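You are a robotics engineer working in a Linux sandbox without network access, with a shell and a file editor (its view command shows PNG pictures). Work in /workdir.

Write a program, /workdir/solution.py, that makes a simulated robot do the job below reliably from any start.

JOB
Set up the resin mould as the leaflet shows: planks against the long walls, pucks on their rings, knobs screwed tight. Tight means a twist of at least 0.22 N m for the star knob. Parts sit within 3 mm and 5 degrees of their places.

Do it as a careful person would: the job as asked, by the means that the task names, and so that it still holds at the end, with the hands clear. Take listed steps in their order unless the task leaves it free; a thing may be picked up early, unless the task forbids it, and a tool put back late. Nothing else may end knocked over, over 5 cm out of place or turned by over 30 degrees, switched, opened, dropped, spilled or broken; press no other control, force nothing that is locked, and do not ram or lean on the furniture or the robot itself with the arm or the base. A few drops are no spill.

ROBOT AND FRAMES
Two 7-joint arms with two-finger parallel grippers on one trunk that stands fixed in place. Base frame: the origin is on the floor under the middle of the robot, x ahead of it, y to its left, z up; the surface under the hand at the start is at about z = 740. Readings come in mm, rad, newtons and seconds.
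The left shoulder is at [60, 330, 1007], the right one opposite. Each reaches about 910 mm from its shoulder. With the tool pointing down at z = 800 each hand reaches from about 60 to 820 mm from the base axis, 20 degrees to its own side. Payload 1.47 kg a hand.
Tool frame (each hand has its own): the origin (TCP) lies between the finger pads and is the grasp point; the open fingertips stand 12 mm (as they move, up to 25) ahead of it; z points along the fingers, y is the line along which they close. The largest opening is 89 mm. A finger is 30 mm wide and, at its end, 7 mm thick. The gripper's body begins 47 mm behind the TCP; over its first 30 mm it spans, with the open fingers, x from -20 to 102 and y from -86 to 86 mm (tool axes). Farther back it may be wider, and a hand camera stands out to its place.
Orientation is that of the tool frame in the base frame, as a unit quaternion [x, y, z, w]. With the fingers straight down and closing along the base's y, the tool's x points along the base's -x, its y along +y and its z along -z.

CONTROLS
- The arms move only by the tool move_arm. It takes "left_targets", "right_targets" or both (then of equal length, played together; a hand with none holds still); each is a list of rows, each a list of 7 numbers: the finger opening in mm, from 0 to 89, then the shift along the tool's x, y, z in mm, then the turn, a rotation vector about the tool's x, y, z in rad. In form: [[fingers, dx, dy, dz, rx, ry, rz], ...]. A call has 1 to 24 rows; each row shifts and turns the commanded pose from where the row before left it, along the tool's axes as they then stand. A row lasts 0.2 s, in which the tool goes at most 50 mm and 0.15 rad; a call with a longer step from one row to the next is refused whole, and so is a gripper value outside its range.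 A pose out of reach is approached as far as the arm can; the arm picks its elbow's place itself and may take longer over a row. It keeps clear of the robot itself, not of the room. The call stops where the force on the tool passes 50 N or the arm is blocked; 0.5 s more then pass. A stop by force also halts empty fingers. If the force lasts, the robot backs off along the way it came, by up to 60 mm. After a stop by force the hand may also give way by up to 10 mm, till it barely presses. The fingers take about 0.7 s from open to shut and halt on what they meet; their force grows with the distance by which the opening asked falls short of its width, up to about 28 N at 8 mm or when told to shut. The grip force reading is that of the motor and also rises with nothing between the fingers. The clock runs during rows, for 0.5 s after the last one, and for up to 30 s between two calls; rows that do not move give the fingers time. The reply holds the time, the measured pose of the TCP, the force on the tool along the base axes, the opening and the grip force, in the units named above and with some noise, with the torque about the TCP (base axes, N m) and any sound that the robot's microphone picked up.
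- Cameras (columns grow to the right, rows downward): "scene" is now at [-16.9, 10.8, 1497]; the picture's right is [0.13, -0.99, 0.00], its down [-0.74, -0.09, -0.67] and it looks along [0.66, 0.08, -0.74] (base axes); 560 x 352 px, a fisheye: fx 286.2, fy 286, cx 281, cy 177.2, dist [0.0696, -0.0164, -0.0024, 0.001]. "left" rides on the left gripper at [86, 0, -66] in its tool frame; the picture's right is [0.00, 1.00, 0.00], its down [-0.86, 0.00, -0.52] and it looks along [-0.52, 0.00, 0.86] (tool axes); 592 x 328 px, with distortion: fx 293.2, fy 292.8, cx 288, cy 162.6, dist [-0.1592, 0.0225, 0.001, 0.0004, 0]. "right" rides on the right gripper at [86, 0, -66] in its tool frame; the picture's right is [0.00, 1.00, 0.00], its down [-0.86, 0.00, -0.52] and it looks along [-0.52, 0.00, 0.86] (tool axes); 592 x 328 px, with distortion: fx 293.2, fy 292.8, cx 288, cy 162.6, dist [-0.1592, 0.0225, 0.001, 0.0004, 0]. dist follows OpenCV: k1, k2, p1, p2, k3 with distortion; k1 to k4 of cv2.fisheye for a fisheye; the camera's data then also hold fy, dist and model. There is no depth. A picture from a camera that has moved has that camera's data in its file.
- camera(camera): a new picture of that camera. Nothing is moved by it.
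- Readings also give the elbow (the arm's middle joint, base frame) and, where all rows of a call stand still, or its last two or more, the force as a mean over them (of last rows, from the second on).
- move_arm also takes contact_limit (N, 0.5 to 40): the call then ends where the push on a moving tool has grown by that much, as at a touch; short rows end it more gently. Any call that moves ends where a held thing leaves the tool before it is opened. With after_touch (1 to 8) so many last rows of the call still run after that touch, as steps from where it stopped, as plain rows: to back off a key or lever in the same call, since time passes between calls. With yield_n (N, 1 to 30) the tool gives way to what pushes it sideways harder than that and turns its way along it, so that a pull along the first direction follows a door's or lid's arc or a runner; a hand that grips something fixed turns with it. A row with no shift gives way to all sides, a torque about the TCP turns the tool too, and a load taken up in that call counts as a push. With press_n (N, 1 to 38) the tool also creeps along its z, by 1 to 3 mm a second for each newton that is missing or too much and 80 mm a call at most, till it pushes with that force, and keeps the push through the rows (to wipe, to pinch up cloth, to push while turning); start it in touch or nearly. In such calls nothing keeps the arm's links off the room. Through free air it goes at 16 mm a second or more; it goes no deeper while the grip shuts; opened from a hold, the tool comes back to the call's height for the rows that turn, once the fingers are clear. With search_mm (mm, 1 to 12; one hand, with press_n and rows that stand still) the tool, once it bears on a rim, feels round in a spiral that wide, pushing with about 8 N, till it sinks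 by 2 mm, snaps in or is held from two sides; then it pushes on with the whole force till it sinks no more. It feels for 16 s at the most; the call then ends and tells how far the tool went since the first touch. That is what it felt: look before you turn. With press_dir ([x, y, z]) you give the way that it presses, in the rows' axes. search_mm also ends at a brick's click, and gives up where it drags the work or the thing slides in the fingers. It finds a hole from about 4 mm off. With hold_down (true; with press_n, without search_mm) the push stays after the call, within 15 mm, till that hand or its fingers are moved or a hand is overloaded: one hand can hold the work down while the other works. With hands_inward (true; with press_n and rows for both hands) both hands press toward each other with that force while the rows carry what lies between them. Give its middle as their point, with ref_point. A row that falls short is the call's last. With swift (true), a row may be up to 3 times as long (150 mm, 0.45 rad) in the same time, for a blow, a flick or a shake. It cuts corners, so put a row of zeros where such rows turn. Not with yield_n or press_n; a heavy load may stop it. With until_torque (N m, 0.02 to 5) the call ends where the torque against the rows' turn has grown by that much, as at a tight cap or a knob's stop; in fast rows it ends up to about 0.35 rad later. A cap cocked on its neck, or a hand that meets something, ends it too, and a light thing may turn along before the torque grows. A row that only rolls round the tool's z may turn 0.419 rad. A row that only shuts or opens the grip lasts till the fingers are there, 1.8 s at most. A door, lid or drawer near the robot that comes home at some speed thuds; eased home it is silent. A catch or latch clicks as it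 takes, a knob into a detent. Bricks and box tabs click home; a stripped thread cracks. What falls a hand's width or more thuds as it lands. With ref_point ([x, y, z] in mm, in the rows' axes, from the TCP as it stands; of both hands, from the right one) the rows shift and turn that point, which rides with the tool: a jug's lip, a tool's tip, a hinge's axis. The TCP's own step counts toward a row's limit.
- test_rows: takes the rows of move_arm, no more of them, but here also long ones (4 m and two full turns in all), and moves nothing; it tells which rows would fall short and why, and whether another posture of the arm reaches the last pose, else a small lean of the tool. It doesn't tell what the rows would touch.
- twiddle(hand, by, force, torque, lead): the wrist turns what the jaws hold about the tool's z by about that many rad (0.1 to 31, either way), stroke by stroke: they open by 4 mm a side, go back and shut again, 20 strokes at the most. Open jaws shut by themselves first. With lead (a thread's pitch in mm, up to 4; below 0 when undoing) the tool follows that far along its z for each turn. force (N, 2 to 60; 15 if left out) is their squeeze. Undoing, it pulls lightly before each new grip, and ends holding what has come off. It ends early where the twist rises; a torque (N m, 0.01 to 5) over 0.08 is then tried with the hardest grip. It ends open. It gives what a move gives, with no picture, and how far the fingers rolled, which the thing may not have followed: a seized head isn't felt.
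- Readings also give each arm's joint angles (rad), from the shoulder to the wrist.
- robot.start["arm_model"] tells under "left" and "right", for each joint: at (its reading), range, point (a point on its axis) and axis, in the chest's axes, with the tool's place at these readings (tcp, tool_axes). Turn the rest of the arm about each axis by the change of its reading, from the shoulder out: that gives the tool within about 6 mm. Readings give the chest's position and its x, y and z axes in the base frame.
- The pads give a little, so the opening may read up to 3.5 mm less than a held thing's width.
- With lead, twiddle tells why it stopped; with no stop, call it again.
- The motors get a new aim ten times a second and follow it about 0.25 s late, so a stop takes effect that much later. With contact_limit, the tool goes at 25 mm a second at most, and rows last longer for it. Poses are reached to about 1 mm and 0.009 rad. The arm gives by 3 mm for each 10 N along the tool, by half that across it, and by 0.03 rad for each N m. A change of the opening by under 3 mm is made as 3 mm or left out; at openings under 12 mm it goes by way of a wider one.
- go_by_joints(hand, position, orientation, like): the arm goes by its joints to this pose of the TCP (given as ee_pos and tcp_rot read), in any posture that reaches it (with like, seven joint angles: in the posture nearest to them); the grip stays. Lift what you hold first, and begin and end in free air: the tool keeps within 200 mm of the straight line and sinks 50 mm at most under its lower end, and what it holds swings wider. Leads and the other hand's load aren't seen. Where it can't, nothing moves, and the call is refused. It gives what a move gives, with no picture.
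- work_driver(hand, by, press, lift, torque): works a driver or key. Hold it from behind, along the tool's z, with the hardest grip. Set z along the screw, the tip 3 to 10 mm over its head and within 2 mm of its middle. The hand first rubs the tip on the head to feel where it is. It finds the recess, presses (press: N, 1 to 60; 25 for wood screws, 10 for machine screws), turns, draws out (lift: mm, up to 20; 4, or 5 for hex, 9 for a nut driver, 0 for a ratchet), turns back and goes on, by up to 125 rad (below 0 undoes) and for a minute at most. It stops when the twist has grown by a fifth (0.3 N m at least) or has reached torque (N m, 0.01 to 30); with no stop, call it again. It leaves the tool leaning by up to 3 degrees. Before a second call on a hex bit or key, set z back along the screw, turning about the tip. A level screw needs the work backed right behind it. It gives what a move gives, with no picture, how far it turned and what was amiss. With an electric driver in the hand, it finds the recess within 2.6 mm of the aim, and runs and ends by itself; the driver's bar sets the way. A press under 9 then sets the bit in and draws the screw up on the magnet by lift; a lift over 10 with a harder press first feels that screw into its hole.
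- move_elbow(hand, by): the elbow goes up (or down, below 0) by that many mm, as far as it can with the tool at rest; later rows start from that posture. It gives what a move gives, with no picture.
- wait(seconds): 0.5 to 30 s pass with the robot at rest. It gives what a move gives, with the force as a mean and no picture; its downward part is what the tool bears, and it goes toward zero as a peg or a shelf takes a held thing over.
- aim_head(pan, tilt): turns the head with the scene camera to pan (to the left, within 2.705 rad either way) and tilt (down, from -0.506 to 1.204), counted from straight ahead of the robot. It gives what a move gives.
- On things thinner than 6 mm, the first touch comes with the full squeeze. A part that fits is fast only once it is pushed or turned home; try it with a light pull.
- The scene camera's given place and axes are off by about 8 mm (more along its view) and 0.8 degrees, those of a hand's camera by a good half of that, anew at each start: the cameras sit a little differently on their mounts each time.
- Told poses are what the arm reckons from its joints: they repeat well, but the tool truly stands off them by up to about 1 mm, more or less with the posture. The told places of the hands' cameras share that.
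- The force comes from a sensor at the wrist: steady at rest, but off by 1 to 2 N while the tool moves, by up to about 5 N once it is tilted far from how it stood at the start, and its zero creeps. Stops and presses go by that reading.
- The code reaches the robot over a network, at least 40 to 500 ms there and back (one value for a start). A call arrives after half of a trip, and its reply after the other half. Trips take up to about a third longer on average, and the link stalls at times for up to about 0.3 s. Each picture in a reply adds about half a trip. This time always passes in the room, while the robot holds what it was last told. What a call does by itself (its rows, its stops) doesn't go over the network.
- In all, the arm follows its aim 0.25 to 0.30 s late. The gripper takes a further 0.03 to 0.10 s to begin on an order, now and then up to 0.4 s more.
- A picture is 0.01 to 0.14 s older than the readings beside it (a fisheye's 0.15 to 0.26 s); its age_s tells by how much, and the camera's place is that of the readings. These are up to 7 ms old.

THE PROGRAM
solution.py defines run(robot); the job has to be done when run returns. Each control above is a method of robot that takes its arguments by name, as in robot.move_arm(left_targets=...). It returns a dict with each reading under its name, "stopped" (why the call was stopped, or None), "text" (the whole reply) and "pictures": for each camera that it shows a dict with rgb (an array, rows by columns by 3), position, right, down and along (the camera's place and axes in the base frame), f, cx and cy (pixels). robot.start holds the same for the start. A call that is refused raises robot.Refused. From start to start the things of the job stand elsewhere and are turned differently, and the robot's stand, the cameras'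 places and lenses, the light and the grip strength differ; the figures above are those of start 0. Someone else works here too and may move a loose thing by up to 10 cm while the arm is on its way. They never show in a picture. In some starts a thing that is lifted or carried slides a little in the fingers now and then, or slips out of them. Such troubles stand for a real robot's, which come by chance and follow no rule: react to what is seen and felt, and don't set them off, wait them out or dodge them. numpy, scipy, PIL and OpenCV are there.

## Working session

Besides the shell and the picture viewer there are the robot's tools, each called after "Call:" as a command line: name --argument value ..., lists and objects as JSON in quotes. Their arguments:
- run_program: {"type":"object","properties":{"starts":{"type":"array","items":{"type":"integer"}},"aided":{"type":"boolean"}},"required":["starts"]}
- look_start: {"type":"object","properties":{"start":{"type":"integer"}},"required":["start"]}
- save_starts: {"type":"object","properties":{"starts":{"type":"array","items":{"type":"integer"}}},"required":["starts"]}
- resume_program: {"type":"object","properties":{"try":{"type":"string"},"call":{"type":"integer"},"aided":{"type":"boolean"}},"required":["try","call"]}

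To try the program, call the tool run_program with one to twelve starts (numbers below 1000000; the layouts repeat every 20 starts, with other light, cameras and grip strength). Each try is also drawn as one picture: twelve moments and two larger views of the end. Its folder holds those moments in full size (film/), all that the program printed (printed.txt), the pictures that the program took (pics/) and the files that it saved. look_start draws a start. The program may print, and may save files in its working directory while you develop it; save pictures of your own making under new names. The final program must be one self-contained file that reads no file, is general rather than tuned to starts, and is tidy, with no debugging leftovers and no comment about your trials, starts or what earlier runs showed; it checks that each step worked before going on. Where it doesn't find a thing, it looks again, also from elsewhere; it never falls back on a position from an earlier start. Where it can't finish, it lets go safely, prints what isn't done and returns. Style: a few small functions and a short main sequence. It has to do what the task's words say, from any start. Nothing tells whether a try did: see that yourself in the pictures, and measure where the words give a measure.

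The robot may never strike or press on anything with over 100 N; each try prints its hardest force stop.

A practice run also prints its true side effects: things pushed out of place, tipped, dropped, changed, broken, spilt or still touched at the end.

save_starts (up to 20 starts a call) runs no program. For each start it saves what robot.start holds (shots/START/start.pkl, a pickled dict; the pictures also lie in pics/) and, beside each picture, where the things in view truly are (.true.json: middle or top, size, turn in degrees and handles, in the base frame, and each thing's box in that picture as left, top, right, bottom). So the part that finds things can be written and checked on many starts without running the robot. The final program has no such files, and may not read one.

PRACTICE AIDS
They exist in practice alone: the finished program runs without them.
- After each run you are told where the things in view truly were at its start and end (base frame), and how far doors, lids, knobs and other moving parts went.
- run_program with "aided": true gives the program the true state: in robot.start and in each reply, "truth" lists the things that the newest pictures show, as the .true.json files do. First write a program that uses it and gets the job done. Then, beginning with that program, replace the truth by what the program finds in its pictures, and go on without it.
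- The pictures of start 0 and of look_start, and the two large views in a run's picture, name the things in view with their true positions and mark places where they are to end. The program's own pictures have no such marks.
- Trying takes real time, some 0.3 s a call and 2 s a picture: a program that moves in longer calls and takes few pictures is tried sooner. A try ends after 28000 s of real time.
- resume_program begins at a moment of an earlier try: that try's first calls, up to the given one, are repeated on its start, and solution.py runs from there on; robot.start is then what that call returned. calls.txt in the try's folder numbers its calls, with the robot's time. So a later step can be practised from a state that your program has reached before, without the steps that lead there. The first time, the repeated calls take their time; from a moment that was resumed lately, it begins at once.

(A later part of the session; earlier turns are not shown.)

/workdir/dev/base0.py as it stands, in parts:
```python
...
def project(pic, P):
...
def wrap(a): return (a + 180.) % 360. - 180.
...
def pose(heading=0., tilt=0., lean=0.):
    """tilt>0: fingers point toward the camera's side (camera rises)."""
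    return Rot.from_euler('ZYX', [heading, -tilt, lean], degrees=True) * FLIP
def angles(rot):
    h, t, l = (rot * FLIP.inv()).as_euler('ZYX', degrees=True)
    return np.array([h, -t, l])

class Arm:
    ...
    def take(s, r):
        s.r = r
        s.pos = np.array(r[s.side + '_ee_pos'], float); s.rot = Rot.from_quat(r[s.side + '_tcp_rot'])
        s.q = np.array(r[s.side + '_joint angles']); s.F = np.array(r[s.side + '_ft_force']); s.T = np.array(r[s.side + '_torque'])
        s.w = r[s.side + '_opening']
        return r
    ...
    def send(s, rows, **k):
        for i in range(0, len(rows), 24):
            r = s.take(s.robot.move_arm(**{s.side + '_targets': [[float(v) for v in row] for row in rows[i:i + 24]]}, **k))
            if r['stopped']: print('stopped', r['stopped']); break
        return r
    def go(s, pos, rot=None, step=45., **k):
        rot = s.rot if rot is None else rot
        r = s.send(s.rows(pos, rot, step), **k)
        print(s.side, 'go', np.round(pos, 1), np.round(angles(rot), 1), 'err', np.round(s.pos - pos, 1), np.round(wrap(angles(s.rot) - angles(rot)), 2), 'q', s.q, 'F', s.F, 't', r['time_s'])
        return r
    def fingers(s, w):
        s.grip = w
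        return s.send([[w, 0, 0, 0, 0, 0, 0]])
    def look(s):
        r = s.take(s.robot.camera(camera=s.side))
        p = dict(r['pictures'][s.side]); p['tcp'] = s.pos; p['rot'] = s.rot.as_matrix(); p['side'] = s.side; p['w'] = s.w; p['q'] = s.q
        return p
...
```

```bash
cd /workdir; python3 - <<'E'
for f in('solution.py','dev/base0.py'):
    s=open(f).read()
    s=s.replace("        r = s.take(s.robot.camera(camera=s.side))\n","        p0, r0 = s.pos, s.rot\n        s.take(s.robot.wait(seconds=0.5)); r = s.robot.camera(camera=s.side)\n        c = r['pictures'][s.side]; print('   settle', np.round(s.pos - p0, 1), np.round(angles(s.rot) - angles(r0), 2), np.round(s.rot.inv().apply(c['position'] - s.pos), 2))\n")
    open(f,'w').write(s)
E
```

```text
(no output)
```

Call:
run_program --starts '[0]'

```text
start 0: the program ran to its end; ended at 255 s after 146 calls; force stops 0; side effects: none; picture: runs/005_start0/film.png
truly, at the start (base frame, mm): long mould wall middle [492.0, 212.0, 761.0], turned -6.0 degrees; short mould wall middle [484.0, -341.0, 761.0], turned -5.0 degrees; clamp bar middle [459.0, -202.0, 747.0], turned -6.0 degrees; long mould wall middle [458.0, 262.0, 761.0], turned 6.0 degrees; short mould wall middle [418.0, -451.0, 761.0], turned -101.0 degrees; clamp bar middle [452.0, -270.0, 747.0], turned -2.0 degrees; pale oak plank middle [606.0, 335.0, 750.0], turned 0.0 degrees; dark oak plank middle [440.0, 456.0, 750.0], turned -174.0 degrees; bow tie middle [563.0, -433.0, 748.0], turned 77.0 degrees; pressure puck middle [303.0, 200.0, 748.0], turned -90.0 degrees; pressure puck middle [295.0, 117.0, 748.0], turned 100.0 degrees; pressure puck middle [303.0, 64.0, 748.0], turned -99.0 degrees; pressure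 puck middle [296.0, 2.0, 748.0], turned -95.0 degrees; star knob middle [295.0, -64.0, 750.0], turned -96.0 degrees; star knob middle [276.0, -124.0, 750.0], turned -176.0 degrees; star knob middle [261.0, -195.0, 750.0], turned -56.0 degrees
truly, at the end (base frame, mm): long mould wall middle [492.0, 212.0, 761.0], turned -6.0 degrees; short mould wall middle [484.0, -341.0, 761.0], turned -5.0 degrees; clamp bar middle [459.0, -202.0, 747.0], turned -6.0 degrees; long mould wall middle [458.0, 262.0, 761.0], turned 6.0 degrees; short mould wall middle [418.0, -451.0, 761.0], turned -101.0 degrees; clamp bar middle [452.0, -270.0, 747.0], turned -2.0 degrees; pale oak plank middle [606.0, 335.0, 750.0], turned 0.0 degrees; bow tie middle [563.0, -433.0, 748.0], turned 77.0 degrees; pressure puck middle [303.0, 200.0, 748.0], turned -90.0 degrees; pressure puck middle [295.0, 117.0, 748.0], turned 100.0 degrees; pressure puck middle [303.0, 64.0, 748.0], turned -99.0 degrees; pressure puck middle [296.0, 2.0, 748.0], turned -95.0 degrees; star knob middle [295.0, -64.0, 750.0], turned -96.0 degrees; star knob middle [276.0, -124.0, 750.0], turned -176.0 degrees; star knob middle [261.0, -195.0, 750.0], turned -56.0 degrees; star knob middle [278.0, -282.0, 750.0], turned -46.0 degrees
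 [ 0.3 -0.2  0.1] [ 0.01 -0.15 -0.48] q [-0.11   0.291  0.113  2.531  0.086 -0.216 -0.101] F [ 2.2 -1.  -0.4] t 195.4
   settle [ 0.1  0.5 -0.1] [-0.16  0.    0.16] [ 85.64   0.96 -65.55]
left go [444.1 417.  849.1] [96. 31. -0.] err [-0.2 -0.7  0.3] [ 0.32 -0.03 -0.32] q [ 1.581  1.096 -1.573  2.443  0.731  0.913  1.134] F [ 0.1  0.  -2.1] t 200.8
   settle [ 0.  -0.1 -0.2] [-0.15 -0.01  0.21] [ 85.53  -0.82 -65.54]
left go [438.7 468.3 856.6] [96. -0.  0.] err [0.5 0.  0.4] [0.16 0.   0.  ] q [ 1.251  0.658 -1.669  2.388  0.806  1.005  0.726] F [ 0.   0.1 -0.2] t 204.8
   settle [-0.3  0.1  0. ] [ 0.    0.16 -0.01] [ 85.95  -0.69 -65.16]
left go [441.3 443.7 856.6] [-84.  -0.   0.] err [ 0.2 -0.2  0.3] [-0.32  0.01  0.16] q [ 1.733  0.152 -2.023  2.461  0.201  0.757 -1.913] F [ 0.   0.  -0.1] t 213.6
   settle [0.  0.2 0.1] [-0.08 -0.   -0.  ] [ 86.92   0.89 -65.19]
left go [400.9 451.9 799.1] [ 6. 31.  0.] err [-0.3 -0.3  0.4] [-0.1  -0.44  0.17] q [ 1.89   0.115 -2.073  2.731  2.07   0.143 -2.094] F [ 2.3 -0.6 -0.4] t 219.1
   settle [-0.1  0.1 -0.2] [ 0.03 -0.15 -0.12] [ 85.51   0.71 -66.  ]
left go [475.  197.8 871.1] [90. 31.  0.] err [ 0.8  0.3 -0.6] [ 0.47  0.18 -0.47] q [ 0.867  0.789 -0.482  1.431  2.986 -1.243 -1.025] F [ 0.4  0.1 -2.2] t 224.5
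   settle [-0.2 -0.2  1. ] [-0.16 -0.08 -0.04] [ 85.48  -0.31 -65.81]
left go [475.  249.3 878.6] [90. -0.  0.] err [0.  0.3 0. ] [ 0.16  0.16 -0.  ] q [ 0.072  0.438  0.164  1.726  3.056 -0.984 -1.299] F [0.1 0.1 0. ] t 228.5
   settle [ 0.  -0.2 -0.1] [0. 0. 0.] [ 85.49  -0.56 -65.16]
left go [475.  224.7 878.6] [-90.  -0.   0.] err [-3.   1.1 -0.7] [22.02  0.19  0.13] q [-0.628  1.36   1.73   1.868  1.819 -1.653 -3.063] F [ 0.1 -0.1  0. ] t 237.2
   settle [0.  0.1 0. ] [ 0.   -0.03 -0.16] [ 86.75   0.95 -65.46]
left go [435.7 237.  821.1] [ 0. 31.  0.] err [-0.1  0.2 -0.3] [ 0.26 -0.04 -0.07] q [-0.869  0.998  1.562  2.677  1.272 -1.22  -1.159] F [ 2.4 -1.2 -0.3] t 242.1
   settle [ 1.  -0.4 -0.2] [-0.13  0.    0.04] [ 85.09   0.63 -66.03]
left go [330.7 237.  821.1] [ 0. 31.  0.] err [16.3  1.1 -0.2] [ 0.26  0.21 -0.07] q [ 0.55  -0.204  0.367  3.042  1.424 -0.358 -0.55 ] F [ 2.6 -0.8 -0.4] t 247.6
   settle [ 0.   0.  -0.4] [-0.   -0.11  0.  ] [ 85.44   0.76 -65.94]
left go [600.  197.7 821.1] [90. 31.  0.] err [-15.6   1.4   0.6] [-5.24  0.05 -0.23] q [ 0.396  1.288  0.298  0.6    2.365 -1.546 -1.016] F [ 0.4  0.1 -2.1] t 253.0
   settle [ 0.1 -0.3 -0.1] [-0.06 -0.1  -0.07] [ 85.48  -0.4  -65.92]
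```

```bash
cd /workdir; d=$(ls -d runs/* | tail -1); echo $d; grep -v -E '^(left_|chest|head|right_(elbow|tcp|joint))' $d/printed.txt | cut -c1-190 | awk 'NR<16 || (NR>38 && NR<75)'
```

```text
runs/005_start0
left go [ 400  420 1000] [ 0. -0.  0.] err [0.1 0.3 0.9] [-0.11  0.11  0.  ] q [-0.527 -0.436  0.23   2.353  0.103  1.215 -0.356] F [0.  0.  0.2] t 6.7
right go [518.8 -11.5 917.1] [150.  31.   0.] err [0.3 1.4 1.4] [-0.19  0.02 -0.05] q [ 0.426  0.592  0.     1.388  0.435  1.504 -2.293] F [ 0.  -0.5  0.5] t 9.7
   settle [-0.1 -0.1 -0.2] [0. 0. 0.] [ 86.41  -0.15 -66.24]
right go [485.  -31.  917.1] [90. 31.  0.] err [-0.5 -0.9 -1.2] [ 0.39  0.1  -0.19] q [ 0.501  0.093 -0.038  2.185  0.749  0.75  -1.644] F [-0.3 -1.4  0.8] t 14.9
   settle [0. 0. 0.] [0. 0. 0.] [ 86.42   0.09 -66.4 ]
right go [485.   56.5 914.5] [90. -0.  0.] err [0.4 0.3 0. ] [-0.16 -0.24 -0.08] q [ 0.815  0.398 -0.089  1.672  0.033  1.077 -0.852] F [-0.4  0.1 -0.3] t 19.0
   settle [ 0.1 -0.3  0.1] [0. 0. 0.] [ 8.642e+01  5.000e-02 -6.617e+01]
right go [448.4  -5.3 917.1] [20. 31.  0.] err [ 0.2 -0.6 -0.4] [-0.05 -0.06  0.46] q [ 0.827 -0.049 -0.138  2.44  -0.641  0.286  0.913] F [-0.6 -0.8  0.6] t 24.1
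   settle [-0.2  0.4  0.1] [ 0.12 -0.11 -0.01] [ 8.662e+01  1.000e-02 -6.617e+01]
right go [465.5  41.8 917.1] [-60.  31.   0.] err [-0.1  0.5  0.5] [-0.36  0.31 -0.05] q [ 1.021  0.478 -0.099  1.587 -0.464  1.34   2.15 ] F [ 0.4  0.8 -0.6] t 29.2
   settle [-0.2 -0.1 -0.4] [0.16 0.08 0.02] [ 86.74  -0.1  -66.09]
right go [485.  -12.6 920.5] [-90.  10.  -0.] err [ 0.  -0.3  0.4] [-0.24 -0.18 -0.06] q [ 0.819  0.328 -0.143  1.744 -0.091  1.185  2.295] F [-0.3  0.8 -0.3] t 33.1
   settle [ 0.2  0.1 -0.1] [ 0.17  0.08 -0.1 ] [ 86.5   -0.41 -66.42]
right go [405.  137.2 842.1] [-90.  31.  -0.] err [ 1.  -0.6  1. ] [-0.12 -0.26  0.45] q [ 1.098  0.958 -0.098  0.965 -0.197  1.684  2.618] F [ 1.4  1.  -0.3] t 37.2
   settle [-0.9  0.3 -1.2] [ 0.26  0.08 -0.32] [ 86.38  -0.26 -66.31]
   settle [0.2 0.  0.1] [-0.01  0.13 -0.12] [ 86.84  -0.26 -66.32]
right go [420 -60 900] [ 0. -0.  0.] err [ 0.6 -1.  -0.4] [-0.23 -0.23  0.11] q [ 1.269  0.023 -0.632  2.224  0.023  0.902  0.625] F [0.3 0.1 0. ] t 102.5
time_s: 104.2
right_ee_pos: [420.6, -61.1, 899.5]
right_ft_force: [0.2, 0.3, -0.3]
right_mean force: [0.12, 0.16, 0.01]
right_torque: [-0.05, 0.0, 0.01]
right_opening: 0.0
right_gripper_force: 22.7
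right joints allow a turn about the tool's z of: [2.443, -3.665]
right go [485   8 860] [-0.1 -0.2  0.1] err [ 0.1 -0.3  0.3] [-0.11 -0.23 -0.12] q [ 1.234  0.438 -0.632  1.878  0.323  0.934  0.454] F [0.  0.4 0.4] t 105.8
right go [485   8 795] [-0.2 -0.5 -0. ] err [-0.1  0.4 -0.7] [0.   0.11 0.11] q [ 1.18   0.552 -0.555  1.916  0.407  0.789  0.401] F [0.2 0.  0.2] t 107.3
stopped stopped in row 6 (right hand): the force on the tool changed by as much as was asked; the commanded pose now lies on the row's line, as far along as the tool got
right go [485   8 755] [-0.2 -0.3  0.1] err [-0.2  0.5 27.4] [0. 0. 0.] q [ 1.168  0.572 -0.539  1.92   0.421  0.764  0.393] F [-0.1 -0.3  0.7] t 109.6
time_s: 109.6
right_ee_pos: [484.8, 8.5, 782.4]
right_ft_force: [-0.1, -0.3, 0.7]
right_torque: [0.01, 0.01, 0.01]
right_opening: 0.0
right_gripper_force: 22.2
right joints allow a turn about the tool's z of: [2.967, -4.363]
stopped in row 6 (right hand): the force on the tool changed by as much as was asked; the commanded pose now lies on the row's line, as far along as the tool got
[485.    8.5 782.4] [ 0.2 -0.2  0.5]
right go [485   8 860] [-0.2 -0.3  0.1] err [-0.2  0.1  0.2] [0.   0.11 0.11] q [ 1.208  0.428 -0.6    1.883  0.304  0.922  0.466] F [0.1 0.  0.3] t 112.7
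right go [392  20 860] [-0.2 -0.2  0.2] err [-0.3 -0.1 -0.3] [ 0.11  0.   -0.11] q [ 1.386  0.218 -0.593  2.145  0.171  0.824  0.689] F [0.2 0.  0.1] t 114.3
right go [392  20 795] [-0.1 -0.2  0.1] err [ 1.  -0.1  0.7] [ 0.   -0.11 -0.  ] q [ 1.361  0.368 -0.56   2.176  0.316  0.677  0.585] F [ 0.2  0.5 -0.1] t 115.6
stopped stopped in row 6 (right hand): the force on the tool changed by as much as was asked; the commanded pose now lies on the row's line, as far along as the tool got
right go [392  20 755] [-0.1 -0.3  0.1] err [ 0.4  0.  27.4] [-0.11 -0.   -0.  ] q [ 1.346  0.398 -0.538  2.18   0.342  0.646  0.567] F [-0.2 -0.1  0.5] t 117.8
time_s: 117.8
right_ee_pos: [392.4, 20.0, 782.4]
right_ft_force: [-0.2, -0.1, 0.5]
right_torque: [0.01, -0.03, 0.01]
right_opening: 0.0
right_gripper_force: 22.6
right joints allow a turn about the tool's z of: [2.967, -4.538]
stopped in row 6 (right hand): the force on the tool changed by as much as was asked; the commanded pose now lies on the row's line, as far along as the tool got
```

```bash
cd /workdir; grep -E '^\[' runs/005_start0/printed.txt; python3 - <<'E'
import sys; sys.path.insert(0,'/workdir/dev')
from base0 import *
P=pickle.load(open('runs/005_start0/pics.pkl','rb'))
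np.set_printoptions(suppress=True,precision=2)
for i,p in enumerate(P):
    C=np.array([p['right'],p['down'],p['along']]).T
    if i in(0,1,2,3,4,5,19,20,21,22,23,24,25,26,27): print(i,p['side'],angles(Rot.from_matrix(p['rot'])).round(),p['position']-p['tcp']-p['rot']@[86,0,-66],Rot.from_matrix(p['rot'].T@C).as_euler('ZYX',degrees=True))
ims=[cv2.putText(p['rgb'][...,::-1].copy(),str(i),(5,20),0,.7,(0,255,255),2) for i,p in enumerate(P)]
sel=[0,1,6,7,8,13,15,16,17,18,25,29,33,37,38]
cv2.imwrite('tmp/a.png',np.vstack([np.hstack([ims[j] for j in sel[k:k+3]]) for k in range(0,15,3)]))
E
```

```text
[485.    8.5 782.4] [ 0.2 -0.2  0.5]
[392.5  20.1 782.4] [ 0.  -0.1  0.1]
[ 410.5 -130.   782.3] [0.1 0.3 0.7]
[340.2  10.3 764.2] [0.1 0.1 0.4]
0 right [150.  31.  -0.] [-0.27 -0.02  0.42] [ 89.95  -0.   -31.19]
1 right [90. 31. -0.] [0.09 0.15 0.57] [ 90.     0.1  -31.09]
2 right [90. -0. -0.] [0.05 0.42 0.17] [ 89.94   0.12 -31.08]
3 right [20. 31.  0.] [0.42 0.14 0.46] [ 90.04  -0.08 -31.07]
4 right [-60.  31.  -0.] [ 0.37 -0.46  0.46] [ 90.06  -0.05 -31.18]
5 right [-90.  10.  -0.] [ 0.41 -0.42  0.5 ] [ 90.    -0.07 -31.18]
19 left [-150.   31.   -0.] [-0.94 -1.   -0.84] [ 89.94  -0.   -31.32]
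20 left [-90.  31.   0.] [-0.62 -0.68 -0.37] [ 90.08  -0.07 -31.16]
21 left [-90.   0.  -0.] [-0.65 -1.08 -0.56] [ 89.99  -0.09 -31.15]
22 left [-20.  31.  -0.] [-0.3  -0.89 -0.54] [ 90.09  -0.   -31.07]
23 left [60. 31.  0.] [-0.27 -0.64 -0.45] [ 90.06   0.01 -31.07]
24 left [90. 10.  0.] [-0.71 -0.3  -0.49] [ 89.87   0.05 -31.  ]
25 left [90. 31. -0.] [-0.46 -0.7  -0.56] [ 89.97   0.05 -30.99]
26 left [90.  0. -0.] [-0.75 -0.23 -0.61] [ 90.     0.12 -31.07]
27 left [-90.  -0.   0.] [-0.61 -1.1  -0.6 ] [ 90.04  -0.11 -31.17]
```

View /workdir/tmp/a.png

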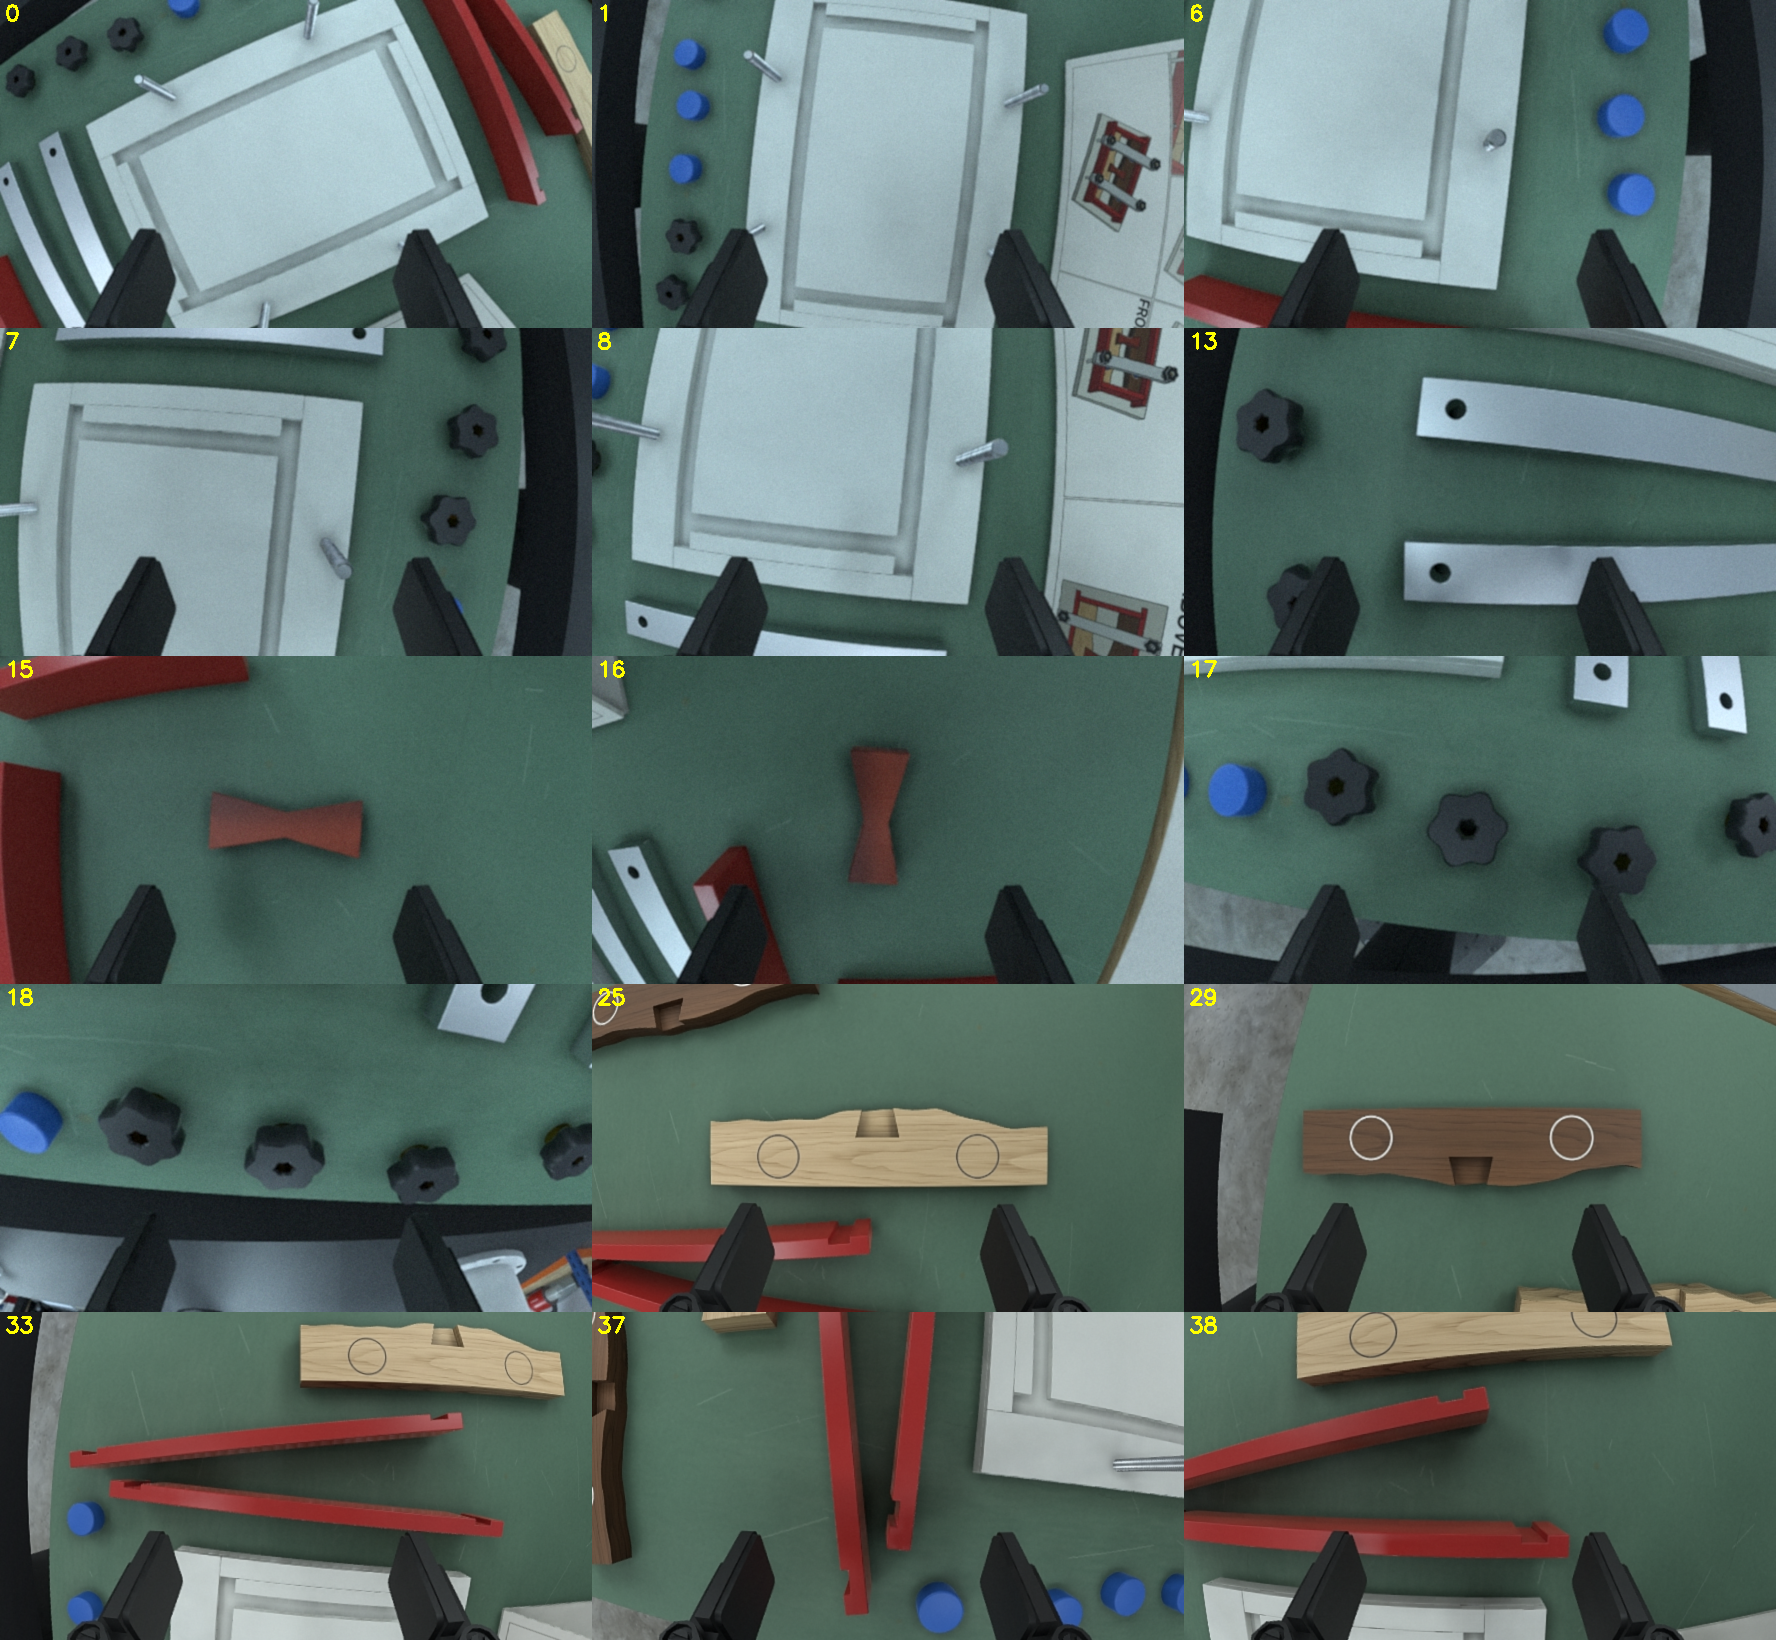

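```bash
cd /workdir/dev; cat > meas.py <<'E'
from base0 import *
from scipy.optimize import least_squares
np.set_printoptions(suppress=True,precision=2,linewidth=180)
C0=np.array([[0,1,0],[-.8557,0,-.5175],[-.5175,0,.8557]]).T
def corrected(p,c,mode='pic'):
    C=np.array([p['right'],p['down'],p['along']]).T
    C=Rot.from_matrix(C).as_matrix()
    R=C@C0.T
    q=dict(p)
    q['position']=(p['position'] if mode=='pic' else p['tcp']+R@[86,0,-66])+R@c[:3]
    C=R@Rot.from_rotvec(np.array(c[3:6])/100).as_matrix()@C0
    q['right'],q['down'],q['along']=C.T
    if len(c)>6:
        q['f']=p['f']+c[6]; q['fy']=p['fy']+c[6]; q['cx']=p['cx']+c[7]; q['cy']=p['cy']+c[8]; q['dist']=p['dist']+np.array([c[9]/100,0,0,0,0])
    return q
def ortho(p,z,c,yaw,hx,hy,res):
    X,Y=np.meshgrid(np.arange(hx,-hx,-res),np.arange(hy,-hy,-res),indexing='ij')
    a=np.radians(yaw)
    uv=project(p,np.stack([c[0]+X*np.cos(a)-Y*np.sin(a),c[1]+X*np.sin(a)+Y*np.cos(a),np.full_like(X,z,float)],-1)).astype(np.float32)
    return cv2.remap(p['rgb'],uv[...,0],uv[...,1],cv2.INTER_CUBIC)
def snap(img,uv,n,reach):
    t=np.arange(-reach-1,reach+1.01,.5); tan=n[:,::-1]*[1,-1]
    prof=0
    for k in(-1.5,0,1.5):
        g=(uv[:,None]+t[None,:,None]*n[:,None]+k*tan[:,None]).astype(np.float32)
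        prof=prof+cv2.remap(img,g[...,0],g[...,1],cv2.INTER_CUBIC,borderMode=cv2.BORDER_REPLICATE)/3
    d=np.linalg.norm(prof[:,2:]-prof[:,:-2],axis=2); t=t[1:-1]
    i=np.clip(d.argmax(1),1,len(t)-2); r=np.arange(len(i))
    a,b,c=d[r,i-1],d[r,i],d[r,i+1]
    off=t[i]+.25*(a-c)/np.minimum(a-2*b+c,-1e-6)
    ok=(b>=a)&(b>=c)&(prof.max(2).min(1)>18)
    return off,np.where(ok,b,0)
def place(P,x,y,yaw):
    a=np.radians(yaw); R=np.array([[np.cos(a),-np.sin(a),0],[np.sin(a),np.cos(a),0],[0,0,1]])
    return P@R.T+[x,y,0]
def seg(a,b,n):
    a,b=np.array(a,float),np.array(b,float); t=(np.arange(n)[:,None]+.5)/n
    return a+(b-a)*t, np.tile((b-a)/np.linalg.norm(b-a),(n,1))
def fingermask(p):
    m=(cv2.GaussianBlur(p['rgb'],(0,0),1.5).max(2)<52).astype(np.uint8); m[:200]=0
    return cv2.dilate(m,np.ones((9,9),np.uint8))>0
def fit(pics,model,x0,free,reaches,mode='pic',minstr=4,prior=None):
    """model(x,pic)->(corrected pic, P, T)"""
    x=dict(x0)
    for reach in reaches:
        obs=[]
        for p in pics:
            q,P,T,vis=model(x,p); uv=project(q,P); t=project(q,P+T*.5)-uv
            t/=np.linalg.norm(t,axis=1)[:,None]+1e-9; n=t[:,::-1]*[1,-1]
            ok=vis&(uv[:,0]>6)&(uv[:,0]<585)&(uv[:,1]>6)&(uv[:,1]<321)
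            ok[ok]&=~fingermask(p)[uv[ok,1].astype(int),uv[ok,0].astype(int)]
            if not ok.any(): continue
            off,st=snap(p['rgb'].astype(np.float32),uv[ok],n[ok],reach)
            idx=np.flatnonzero(ok)[st>minstr]; off=off[st>minstr]
            obs.append((p,idx,uv[idx]+off[:,None]*n[idx],n[idx]))
        def res(v,split=False):
            y=dict(x); y.update(zip(free,v)); out=[]
            for p,idx,tg,n in obs:
                q,P,T,vis=model(y,p); out.append(((project(q,P[idx])-tg)*n).sum(1))
            if split: return out
            out.append(np.array([(y[k]-x0[k])*(prior or {}).get(k,.02) for k in free]))
            return np.concatenate(out)
        s=least_squares(res,[x[k] for k in free],loss='cauchy',f_scale=max(.25,reach/8),max_nfev=12)
        x.update(zip(free,s.x)); r=res(s.x,True)
    print('mad',np.median(np.abs(np.concatenate(r))).round(3),len(np.concatenate(r)),np.array([np.median(np.abs(a)) for a in r]))
    print({k:round(float(x[k]),2) for k in free})
    return x,obs,r
def cam(x,p,mode='pic'):
    return corrected(p,np.array([x.get(p['side'][0]+str(i),0.) for i in range(10)]),mode)
E
cat > m1.py <<'E'
from meas import *
P=pickle.load(open('../runs/005_start0/pics.pkl','rb'))
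pics=P[:12]+P[19:25]
for mode in('pic','tcp'):
    def model(x,p):
        q=cam(x,p,mode); c=place(q['position'][None]-[x['x'],x['y'],0],0,0,-x['yaw'])[0]
        S=[];V=[]; z=x['z']
        for s in(1,-1):
            for a,b,n,v in(((s*x['hx'],-150,z),(s*x['hx'],150,z),40,s*c[0]<x['hx']),((-110,s*x['hy'],z),(110,s*x['hy'],z),30,s*c[1]<x['hy'])):
                S.append(seg(a,b,n)); V+=[v]*n
            if full:
              for a,b,n,v in(((s*x['ix'],-110,z),(s*x['ix'],110,z),40,s*c[0]<x['ix']),((-60,s*x['iy'],z),(60,s*x['iy'],z),30,s*c[1]<x['iy']),
                           ((s*x['ox'],-130,z),(s*x['ox'],130,z),40,s*c[0]>x['ox']),((-60,s*x['oy'],z),(60,s*x['oy'],z),30,s*c[1]>x['oy']),
                           ((73,s*x['gy'],z),(81,s*x['gy'],z),4,s*c[1]>x['gy']),((-73,s*x['gy'],z),(-81,s*x['gy'],z),4,s*c[1]>x['gy'])):
                S.append(seg(a,b,n)); V+=[v]*n
        return q,place(np.vstack([s[0] for s in S]),x['x'],x['y'],x['yaw']),place(np.vstack([s[1] for s in S]),0,0,x['yaw']),np.array(V)
    x=dict(x=485,y=8,yaw=-6,z=758,hx=120,hy=160,ix=70,iy=120,ox=83,oy=133,gy=145,**{a+str(i):0. for a in'lr' for i in range(10)})
    full=False
    free=['x','y','yaw','hx','hy']+[a+str(i) for a in'lr' for i in range(6)]
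    x,o,r=fit(pics,model,x,free,[20,12,6,3],minstr=12)
    full=True
    free+=['ix','iy','ox','oy','gy']
    x,o,r=fit(pics,model,x,free,[3,2,2])
    x2,o,r=fit(pics,model,x,free+['z']+[a+str(i) for a in'lr' for i in range(6,10)],[2,2])
    pickle.dump((x,x2),open(f'x_{mode}.pkl','wb'))
E
time python3 m1.py
```

```text
mad 0.192 1500 [0.14 0.11 0.24 0.07 0.24 0.27 0.17 0.15 0.19 0.13 0.16 0.08 0.49 0.17 0.09 0.19 0.75 0.92]
{'x': 491.05, 'y': 6.64, 'yaw': -6.03, 'hx': 120.11, 'hy': 160.2, 'l0': 3.97, 'l1': 3.38, 'l2': -4.73, 'l3': 1.17, 'l4': -0.59, 'l5': 0.7, 'r0': 1.03, 'r1': 1.87, 'r2': 3.4, 'r3': 0.01, 'r4': -0.56, 'r5': 0.03}
mad 0.177 3513 [0.14 0.1  0.22 0.08 0.15 0.22 0.15 0.14 0.16 0.18 0.38 0.11 0.48 0.12 0.14 0.31 0.88 1.08]
{'x': 491.05, 'y': 6.63, 'yaw': -6.02, 'hx': 120.12, 'hy': 160.23, 'l0': 3.86, 'l1': 2.64, 'l2': -4.83, 'l3': 1.0, 'l4': -0.58, 'l5': 0.61, 'r0': 1.13, 'r1': 1.92, 'r2': 3.38, 'r3': 0.02, 'r4': -0.59, 'r5': -0.0, 'ix': 69.45, 'iy': 119.53, 'ox': 82.46, 'oy': 132.71, 'gy': 145.0}
mad 0.154 3496 [0.12 0.13 0.1  0.13 0.13 0.22 0.14 0.08 0.11 0.13 0.12 0.09 0.55 0.15 0.1  0.18 0.85 1.01]
{'x': 491.04, 'y': 6.63, 'yaw': -5.99, 'hx': 120.08, 'hy': 160.18, 'l0': 4.73, 'l1': 2.87, 'l2': -3.8, 'l3': 1.0, 'l4': -0.15, 'l5': 0.54, 'r0': 0.56, 'r1': 1.37, 'r2': 4.6, 'r3': 0.7, 'r4': -0.38, 'r5': 0.37, 'ix': 69.43, 'iy': 119.49, 'ox': 82.45, 'oy': 132.17, 'gy': 145.0, 'z': 757.34, 'l6': 0.66, 'l7': 0.33, 'l8': -2.49, 'l9': -0.27, 'r6': -0.7, 'r7': -3.02, 'r8': -0.75, 'r9': 0.1}
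mad 0.134 1499 [0.16 0.05 0.2  0.11 0.13 0.08 0.52 0.2  0.17 0.17 0.16 0.07 0.17 0.09 0.14 0.09 0.1  0.1 ]
{'x': 490.88, 'y': 6.74, 'yaw': -6.06, 'hx': 120.16, 'hy': 160.26, 'l0': 3.53, 'l1': 3.31, 'l2': -4.43, 'l3': 1.02, 'l4': -0.46, 'l5': 0.65, 'r0': 1.58, 'r1': 1.98, 'r2': 3.18, 'r3': 0.03, 'r4': -0.55, 'r5': 0.07}
mad 0.135 3509 [0.13 0.08 0.24 0.11 0.12 0.11 0.6  0.34 0.12 0.16 0.38 0.09 0.16 0.1  0.15 0.1  0.11 0.1 ]
{'x': 490.85, 'y': 6.77, 'yaw': -6.06, 'hx': 120.11, 'hy': 160.19, 'l0': 3.45, 'l1': 3.25, 'l2': -4.28, 'l3': 1.01, 'l4': -0.46, 'l5': 0.64, 'r0': 1.68, 'r1': 2.2, 'r2': 3.38, 'r3': 0.1, 'r4': -0.62, 'r5': 0.09, 'ix': 69.42, 'iy': 119.5, 'ox': 82.6, 'oy': 132.65, 'gy': 145.0}
mad 0.122 3504 [0.09 0.09 0.16 0.1  0.12 0.11 0.48 0.32 0.18 0.16 0.09 0.08 0.15 0.1  0.16 0.09 0.13 0.1 ]
{'x': 490.85, 'y': 6.77, 'yaw': -6.04, 'hx': 120.11, 'hy': 160.21, 'l0': 2.75, 'l1': 3.24, 'l2': -3.46, 'l3': 1.0, 'l4': -0.42, 'l5': 0.59, 'r0': 1.17, 'r1': 1.93, 'r2': 4.36, 'r3': 0.46, 'r4': -0.35, 'r5': 0.28, 'ix': 69.42, 'iy': 119.51, 'ox': 82.59, 'oy': 132.35, 'gy': 145.0, 'z': 757.49, 'l6': -0.52, 'l7': 0.11, 'l8': 0.07, 'l9': -0.06, 'r6': -0.75, 'r7': -1.54, 'r8': -0.85, 'r9': 0.07}
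real	0m21.269s
user	0m31.773s
sys	0m0.136s
```

```bash
cd /workdir/dev; cat > m2.py <<'E'
from meas import *
P=pickle.load(open('../runs/005_start0/pics.pkl','rb'))
x=pickle.load(open('x_tcp.pkl','rb'))[0]
def O(i,z,c,yaw,hx,hy,res=.2,gain=1.):
    im=ortho(cam(x,P[i],'tcp'),z,c,yaw,hx,hy,res)[...,::-1]
    im=np.clip(im*gain,0,255).astype(np.uint8).copy()
    for v in range(-int(hy)//10*10,int(hy)+1,10):
        u=int(round((hy-v)/res)); cv2.line(im,(u,0),(u,8),(0,255,255)); 
        if v%20==0: cv2.putText(im,str(v),(u-12,20),0,.4,(0,255,255))
    for v in range(-int(hx)//10*10,int(hx)+1,10):
        u=int(round((hx-v)/res)); cv2.line(im,(0,u),(8,u),(0,255,255)); cv2.putText(im,str(v),(10,u+4),0,.4,(0,255,255))
    return im
if __name__=='__main__':
    rows=[O(25,760,(606,335),90,35,150),O(29,760,(440,456),-84,35,150,gain=1.5),O(38,782,(492,212),84,12,150),O(33,782,(458,262),96,12,150),O(13,754,(459,-202),84,20,150),
      np.hstack([O(15,756,(563,-433),77,30,50,gain=1.6),O(17,761,(276,-124),0,30,30,gain=2.),O(18,761,(276,-124),0,30,30,gain=2.),O(18,761,(261,-195),0,30,40,gain=2.)])]
    cv2.imwrite('../tmp/a.png',np.vstack(rows))
E
python3 m2.py
```

```text
(no output)
```

View /workdir/tmp/a.png

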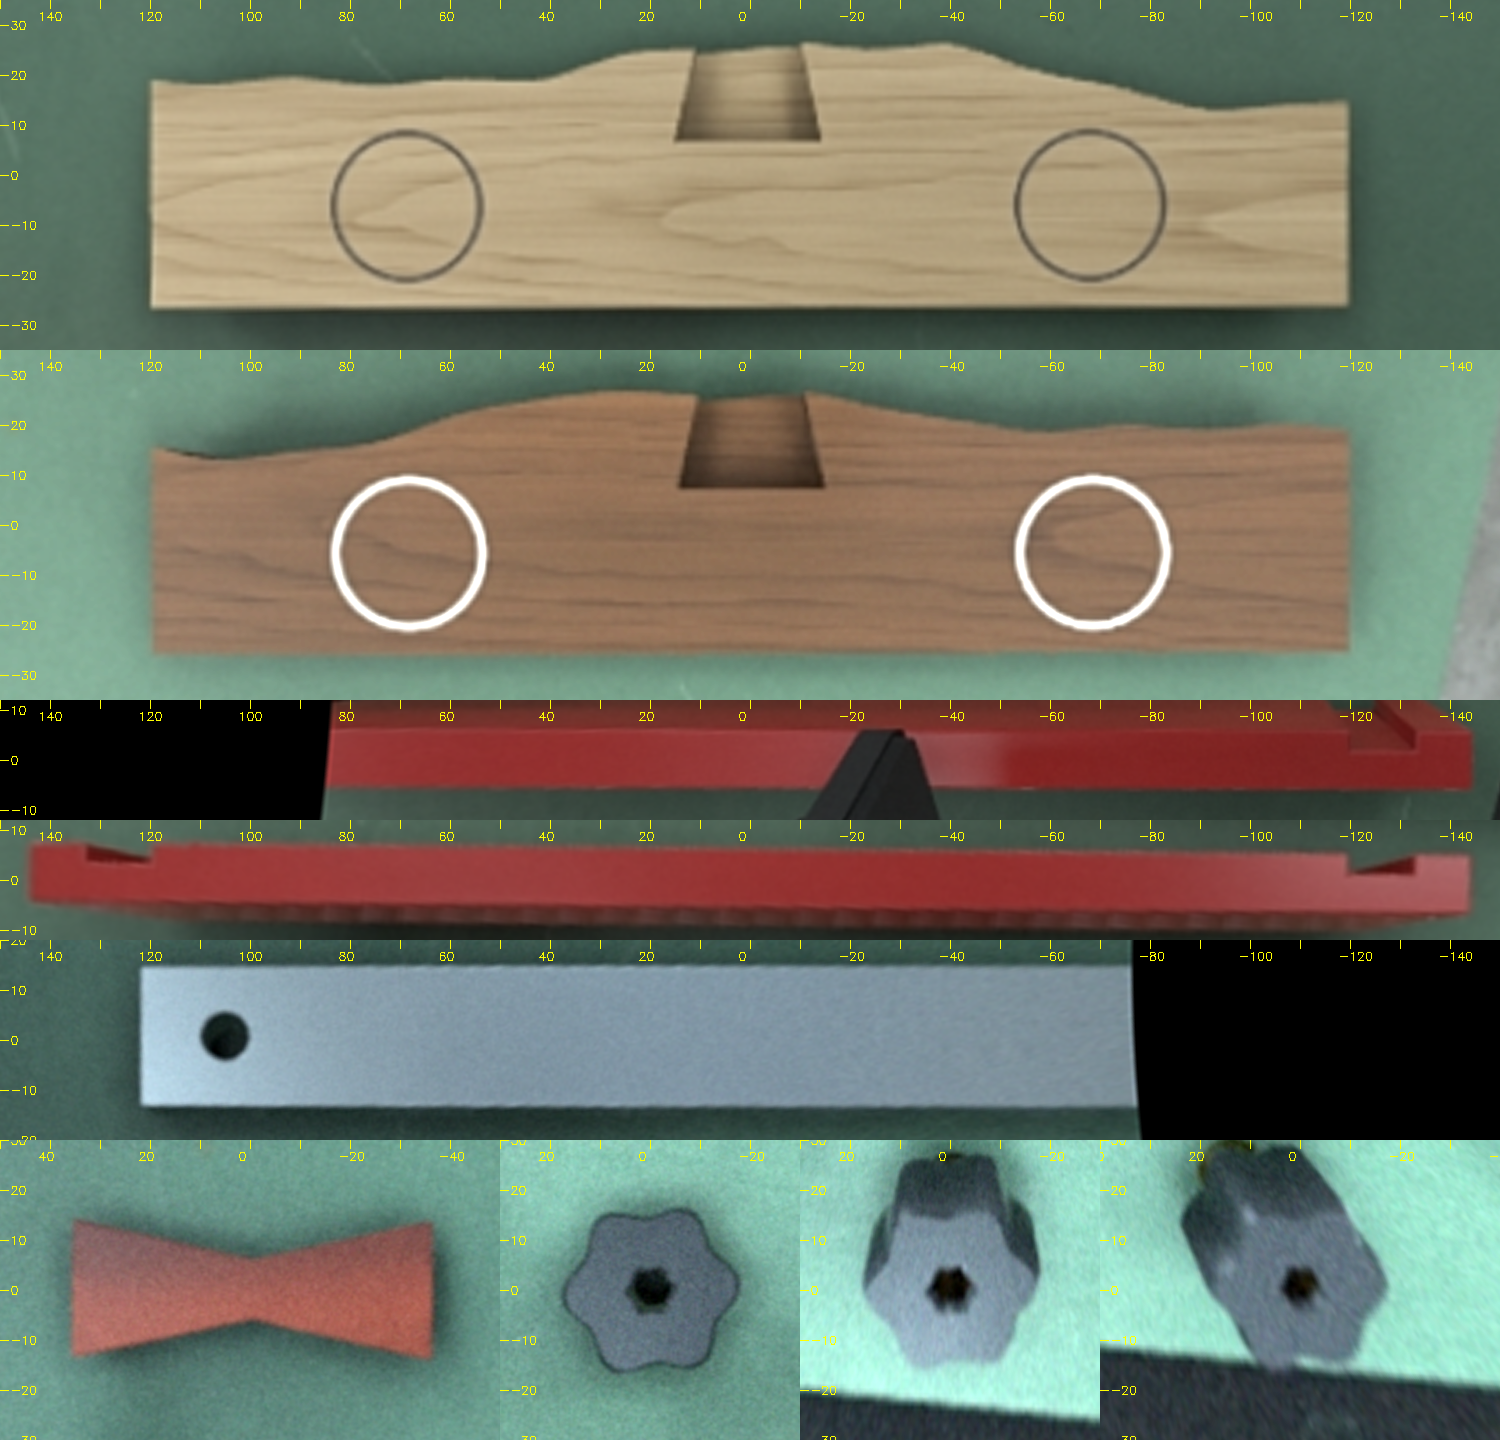

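```bash
cd /workdir; python3 - <<'E'
s=open('dev/base0.py').read()
s=s.replace("; print('   settle', np.round(s.pos - p0, 1), np.round(angles(s.rot) - angles(r0), 2), np.round(s.rot.inv().apply(c['position'] - s.pos), 2))","")
s=s.replace("        print(s.side, 'go'","        if 0: print(s.side, 'go'")
open('dev/base0.py','w').write(s)
E
cat dev/base0.py > solution.py; cat >> solution.py <<'E'

def run(robot):
    np.set_printoptions(suppress=True, precision=2)
    L, R = Arm(robot, 'left'), Arm(robot, 'right')
    pics = []
    def err(A, p, rot): return np.r_[A.pos - p, wrap(angles(A.rot) - angles(rot))]
    def fix(A, p, rot):
        A.send([[A.grip, *A.rot.inv().apply(p - A.pos), *(A.rot.inv() * rot).as_rotvec()], [A.grip] + [0] * 6])
    def exact(A, p, rot, n=2):
        A.go(p, rot)
        for i in range(n): fix(A, np.array(p), rot)
    # gripper photos: left camera looks at right gripper
    R.go([480, -120, 930], pose(0))
    rot = pose(90, -50); 
    L.go([480, 250, 1000], pose(90)); L.go(np.array([480, 130, 960]) - rot.apply([86, 0, -66]), rot)
    for h in (0, -90):
        R.go([480, -120, 930], pose(h))
        for w in (89, 52, 12):
            R.fingers(w); p = L.look(); p['other'] = (R.pos, R.rot.as_matrix(), R.w); pics.append(p)
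    L.go([400, 450, 1000], pose(0))
    # servo
    for p, rot in (([500, 0, 900], pose(0)), ([560, -50, 860], pose(80)), ([700, -100, 900], pose(0, 20))):
        p = np.array(p, float); R.go(p, rot); print('go', err(R, p, rot))
        for i in range(2): R.take(robot.wait(seconds=.5)); print(' wait', err(R, p, rot))
        R.send([[R.grip] + [0] * 6]); print(' zero', err(R, p, rot))
        for i in range(4): fix(R, p, rot); print(' fix', err(R, p, rot))
    p0 = R.pos
    for i in range(8):
        R.send([[R.grip, 0, .2 if i < 4 else -.2, 0, 0, 0, 0]]); print(' step', R.pos - p0)
    # stud height
    B = np.array([490.9, 6.8, 0]); Rb = Rot.from_euler('z', -6.05, degrees=True)
    S = B + Rb.apply([-105, -68, 0])
    R.fingers(0); exact(R, S + [0, 0, 870], pose(0))
    R.go(S + [0, 0, 800], step=3, contact_limit=3); print('stud', R.pos)
    R.go(S + [0, 0, 880])
    # knob
    K = np.array([276., -124, 0]); R.fingers(50)
    R.go(K + [0, 0, 880], pose(4)); exact(R, K + [0, 0, 800], pose(4)); R.go(K + [0, 0, 771], step=10, contact_limit=5)
    print(R.fingers(0)['text'].count('x'), R.w, R.r['right_gripper_force'])
    R.go(K + [0, 0, 890]); pics.append(R.look()); print('F', R.F)
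    R.go(S + [0, 0, 890], pose(0)); exact(R, S + [0, 0, 860], pose(0)); pics.append(R.look())
    R.go(S + [0, 0, 820], step=2, contact_limit=3); print('knob touch', R.pos, R.F)
    r = R.send([[0] * 7] * 2, press_n=8, search_mm=3); print(r['text'][-500:]); print(R.pos, R.F)
    pics.append(R.look())
    for i in range(4):
        r = R.take(robot.twiddle(hand='right', by=31, lead=1.25, torque=0.3)); print([l for l in r['text'].split('\n') if not l.startswith(('left', 'chest', 'head'))]); print(r.keys() if i == 0 else '')
        if r['stopped']: break
    pickle.dump(pics, open('pics.pkl', 'wb'))
    R.grip = 60; R.go(R.pos + [0, 0, 60]); 
    R.fingers(0); E = B + Rb.apply([-135, -20, 0])
    R.go(E + [0, 0, 880], pose(84)); R.go(E + [0, 0, 770]); R.go(B + Rb.apply([-110, -20, 770]), step=2, contact_limit=20); print('push', Rb.inv().apply(R.pos - B), R.F)
    R.go(E + [0, 0, 770]); R.go(E + [0, 0, 880])
E
```

```text
(no output)
```

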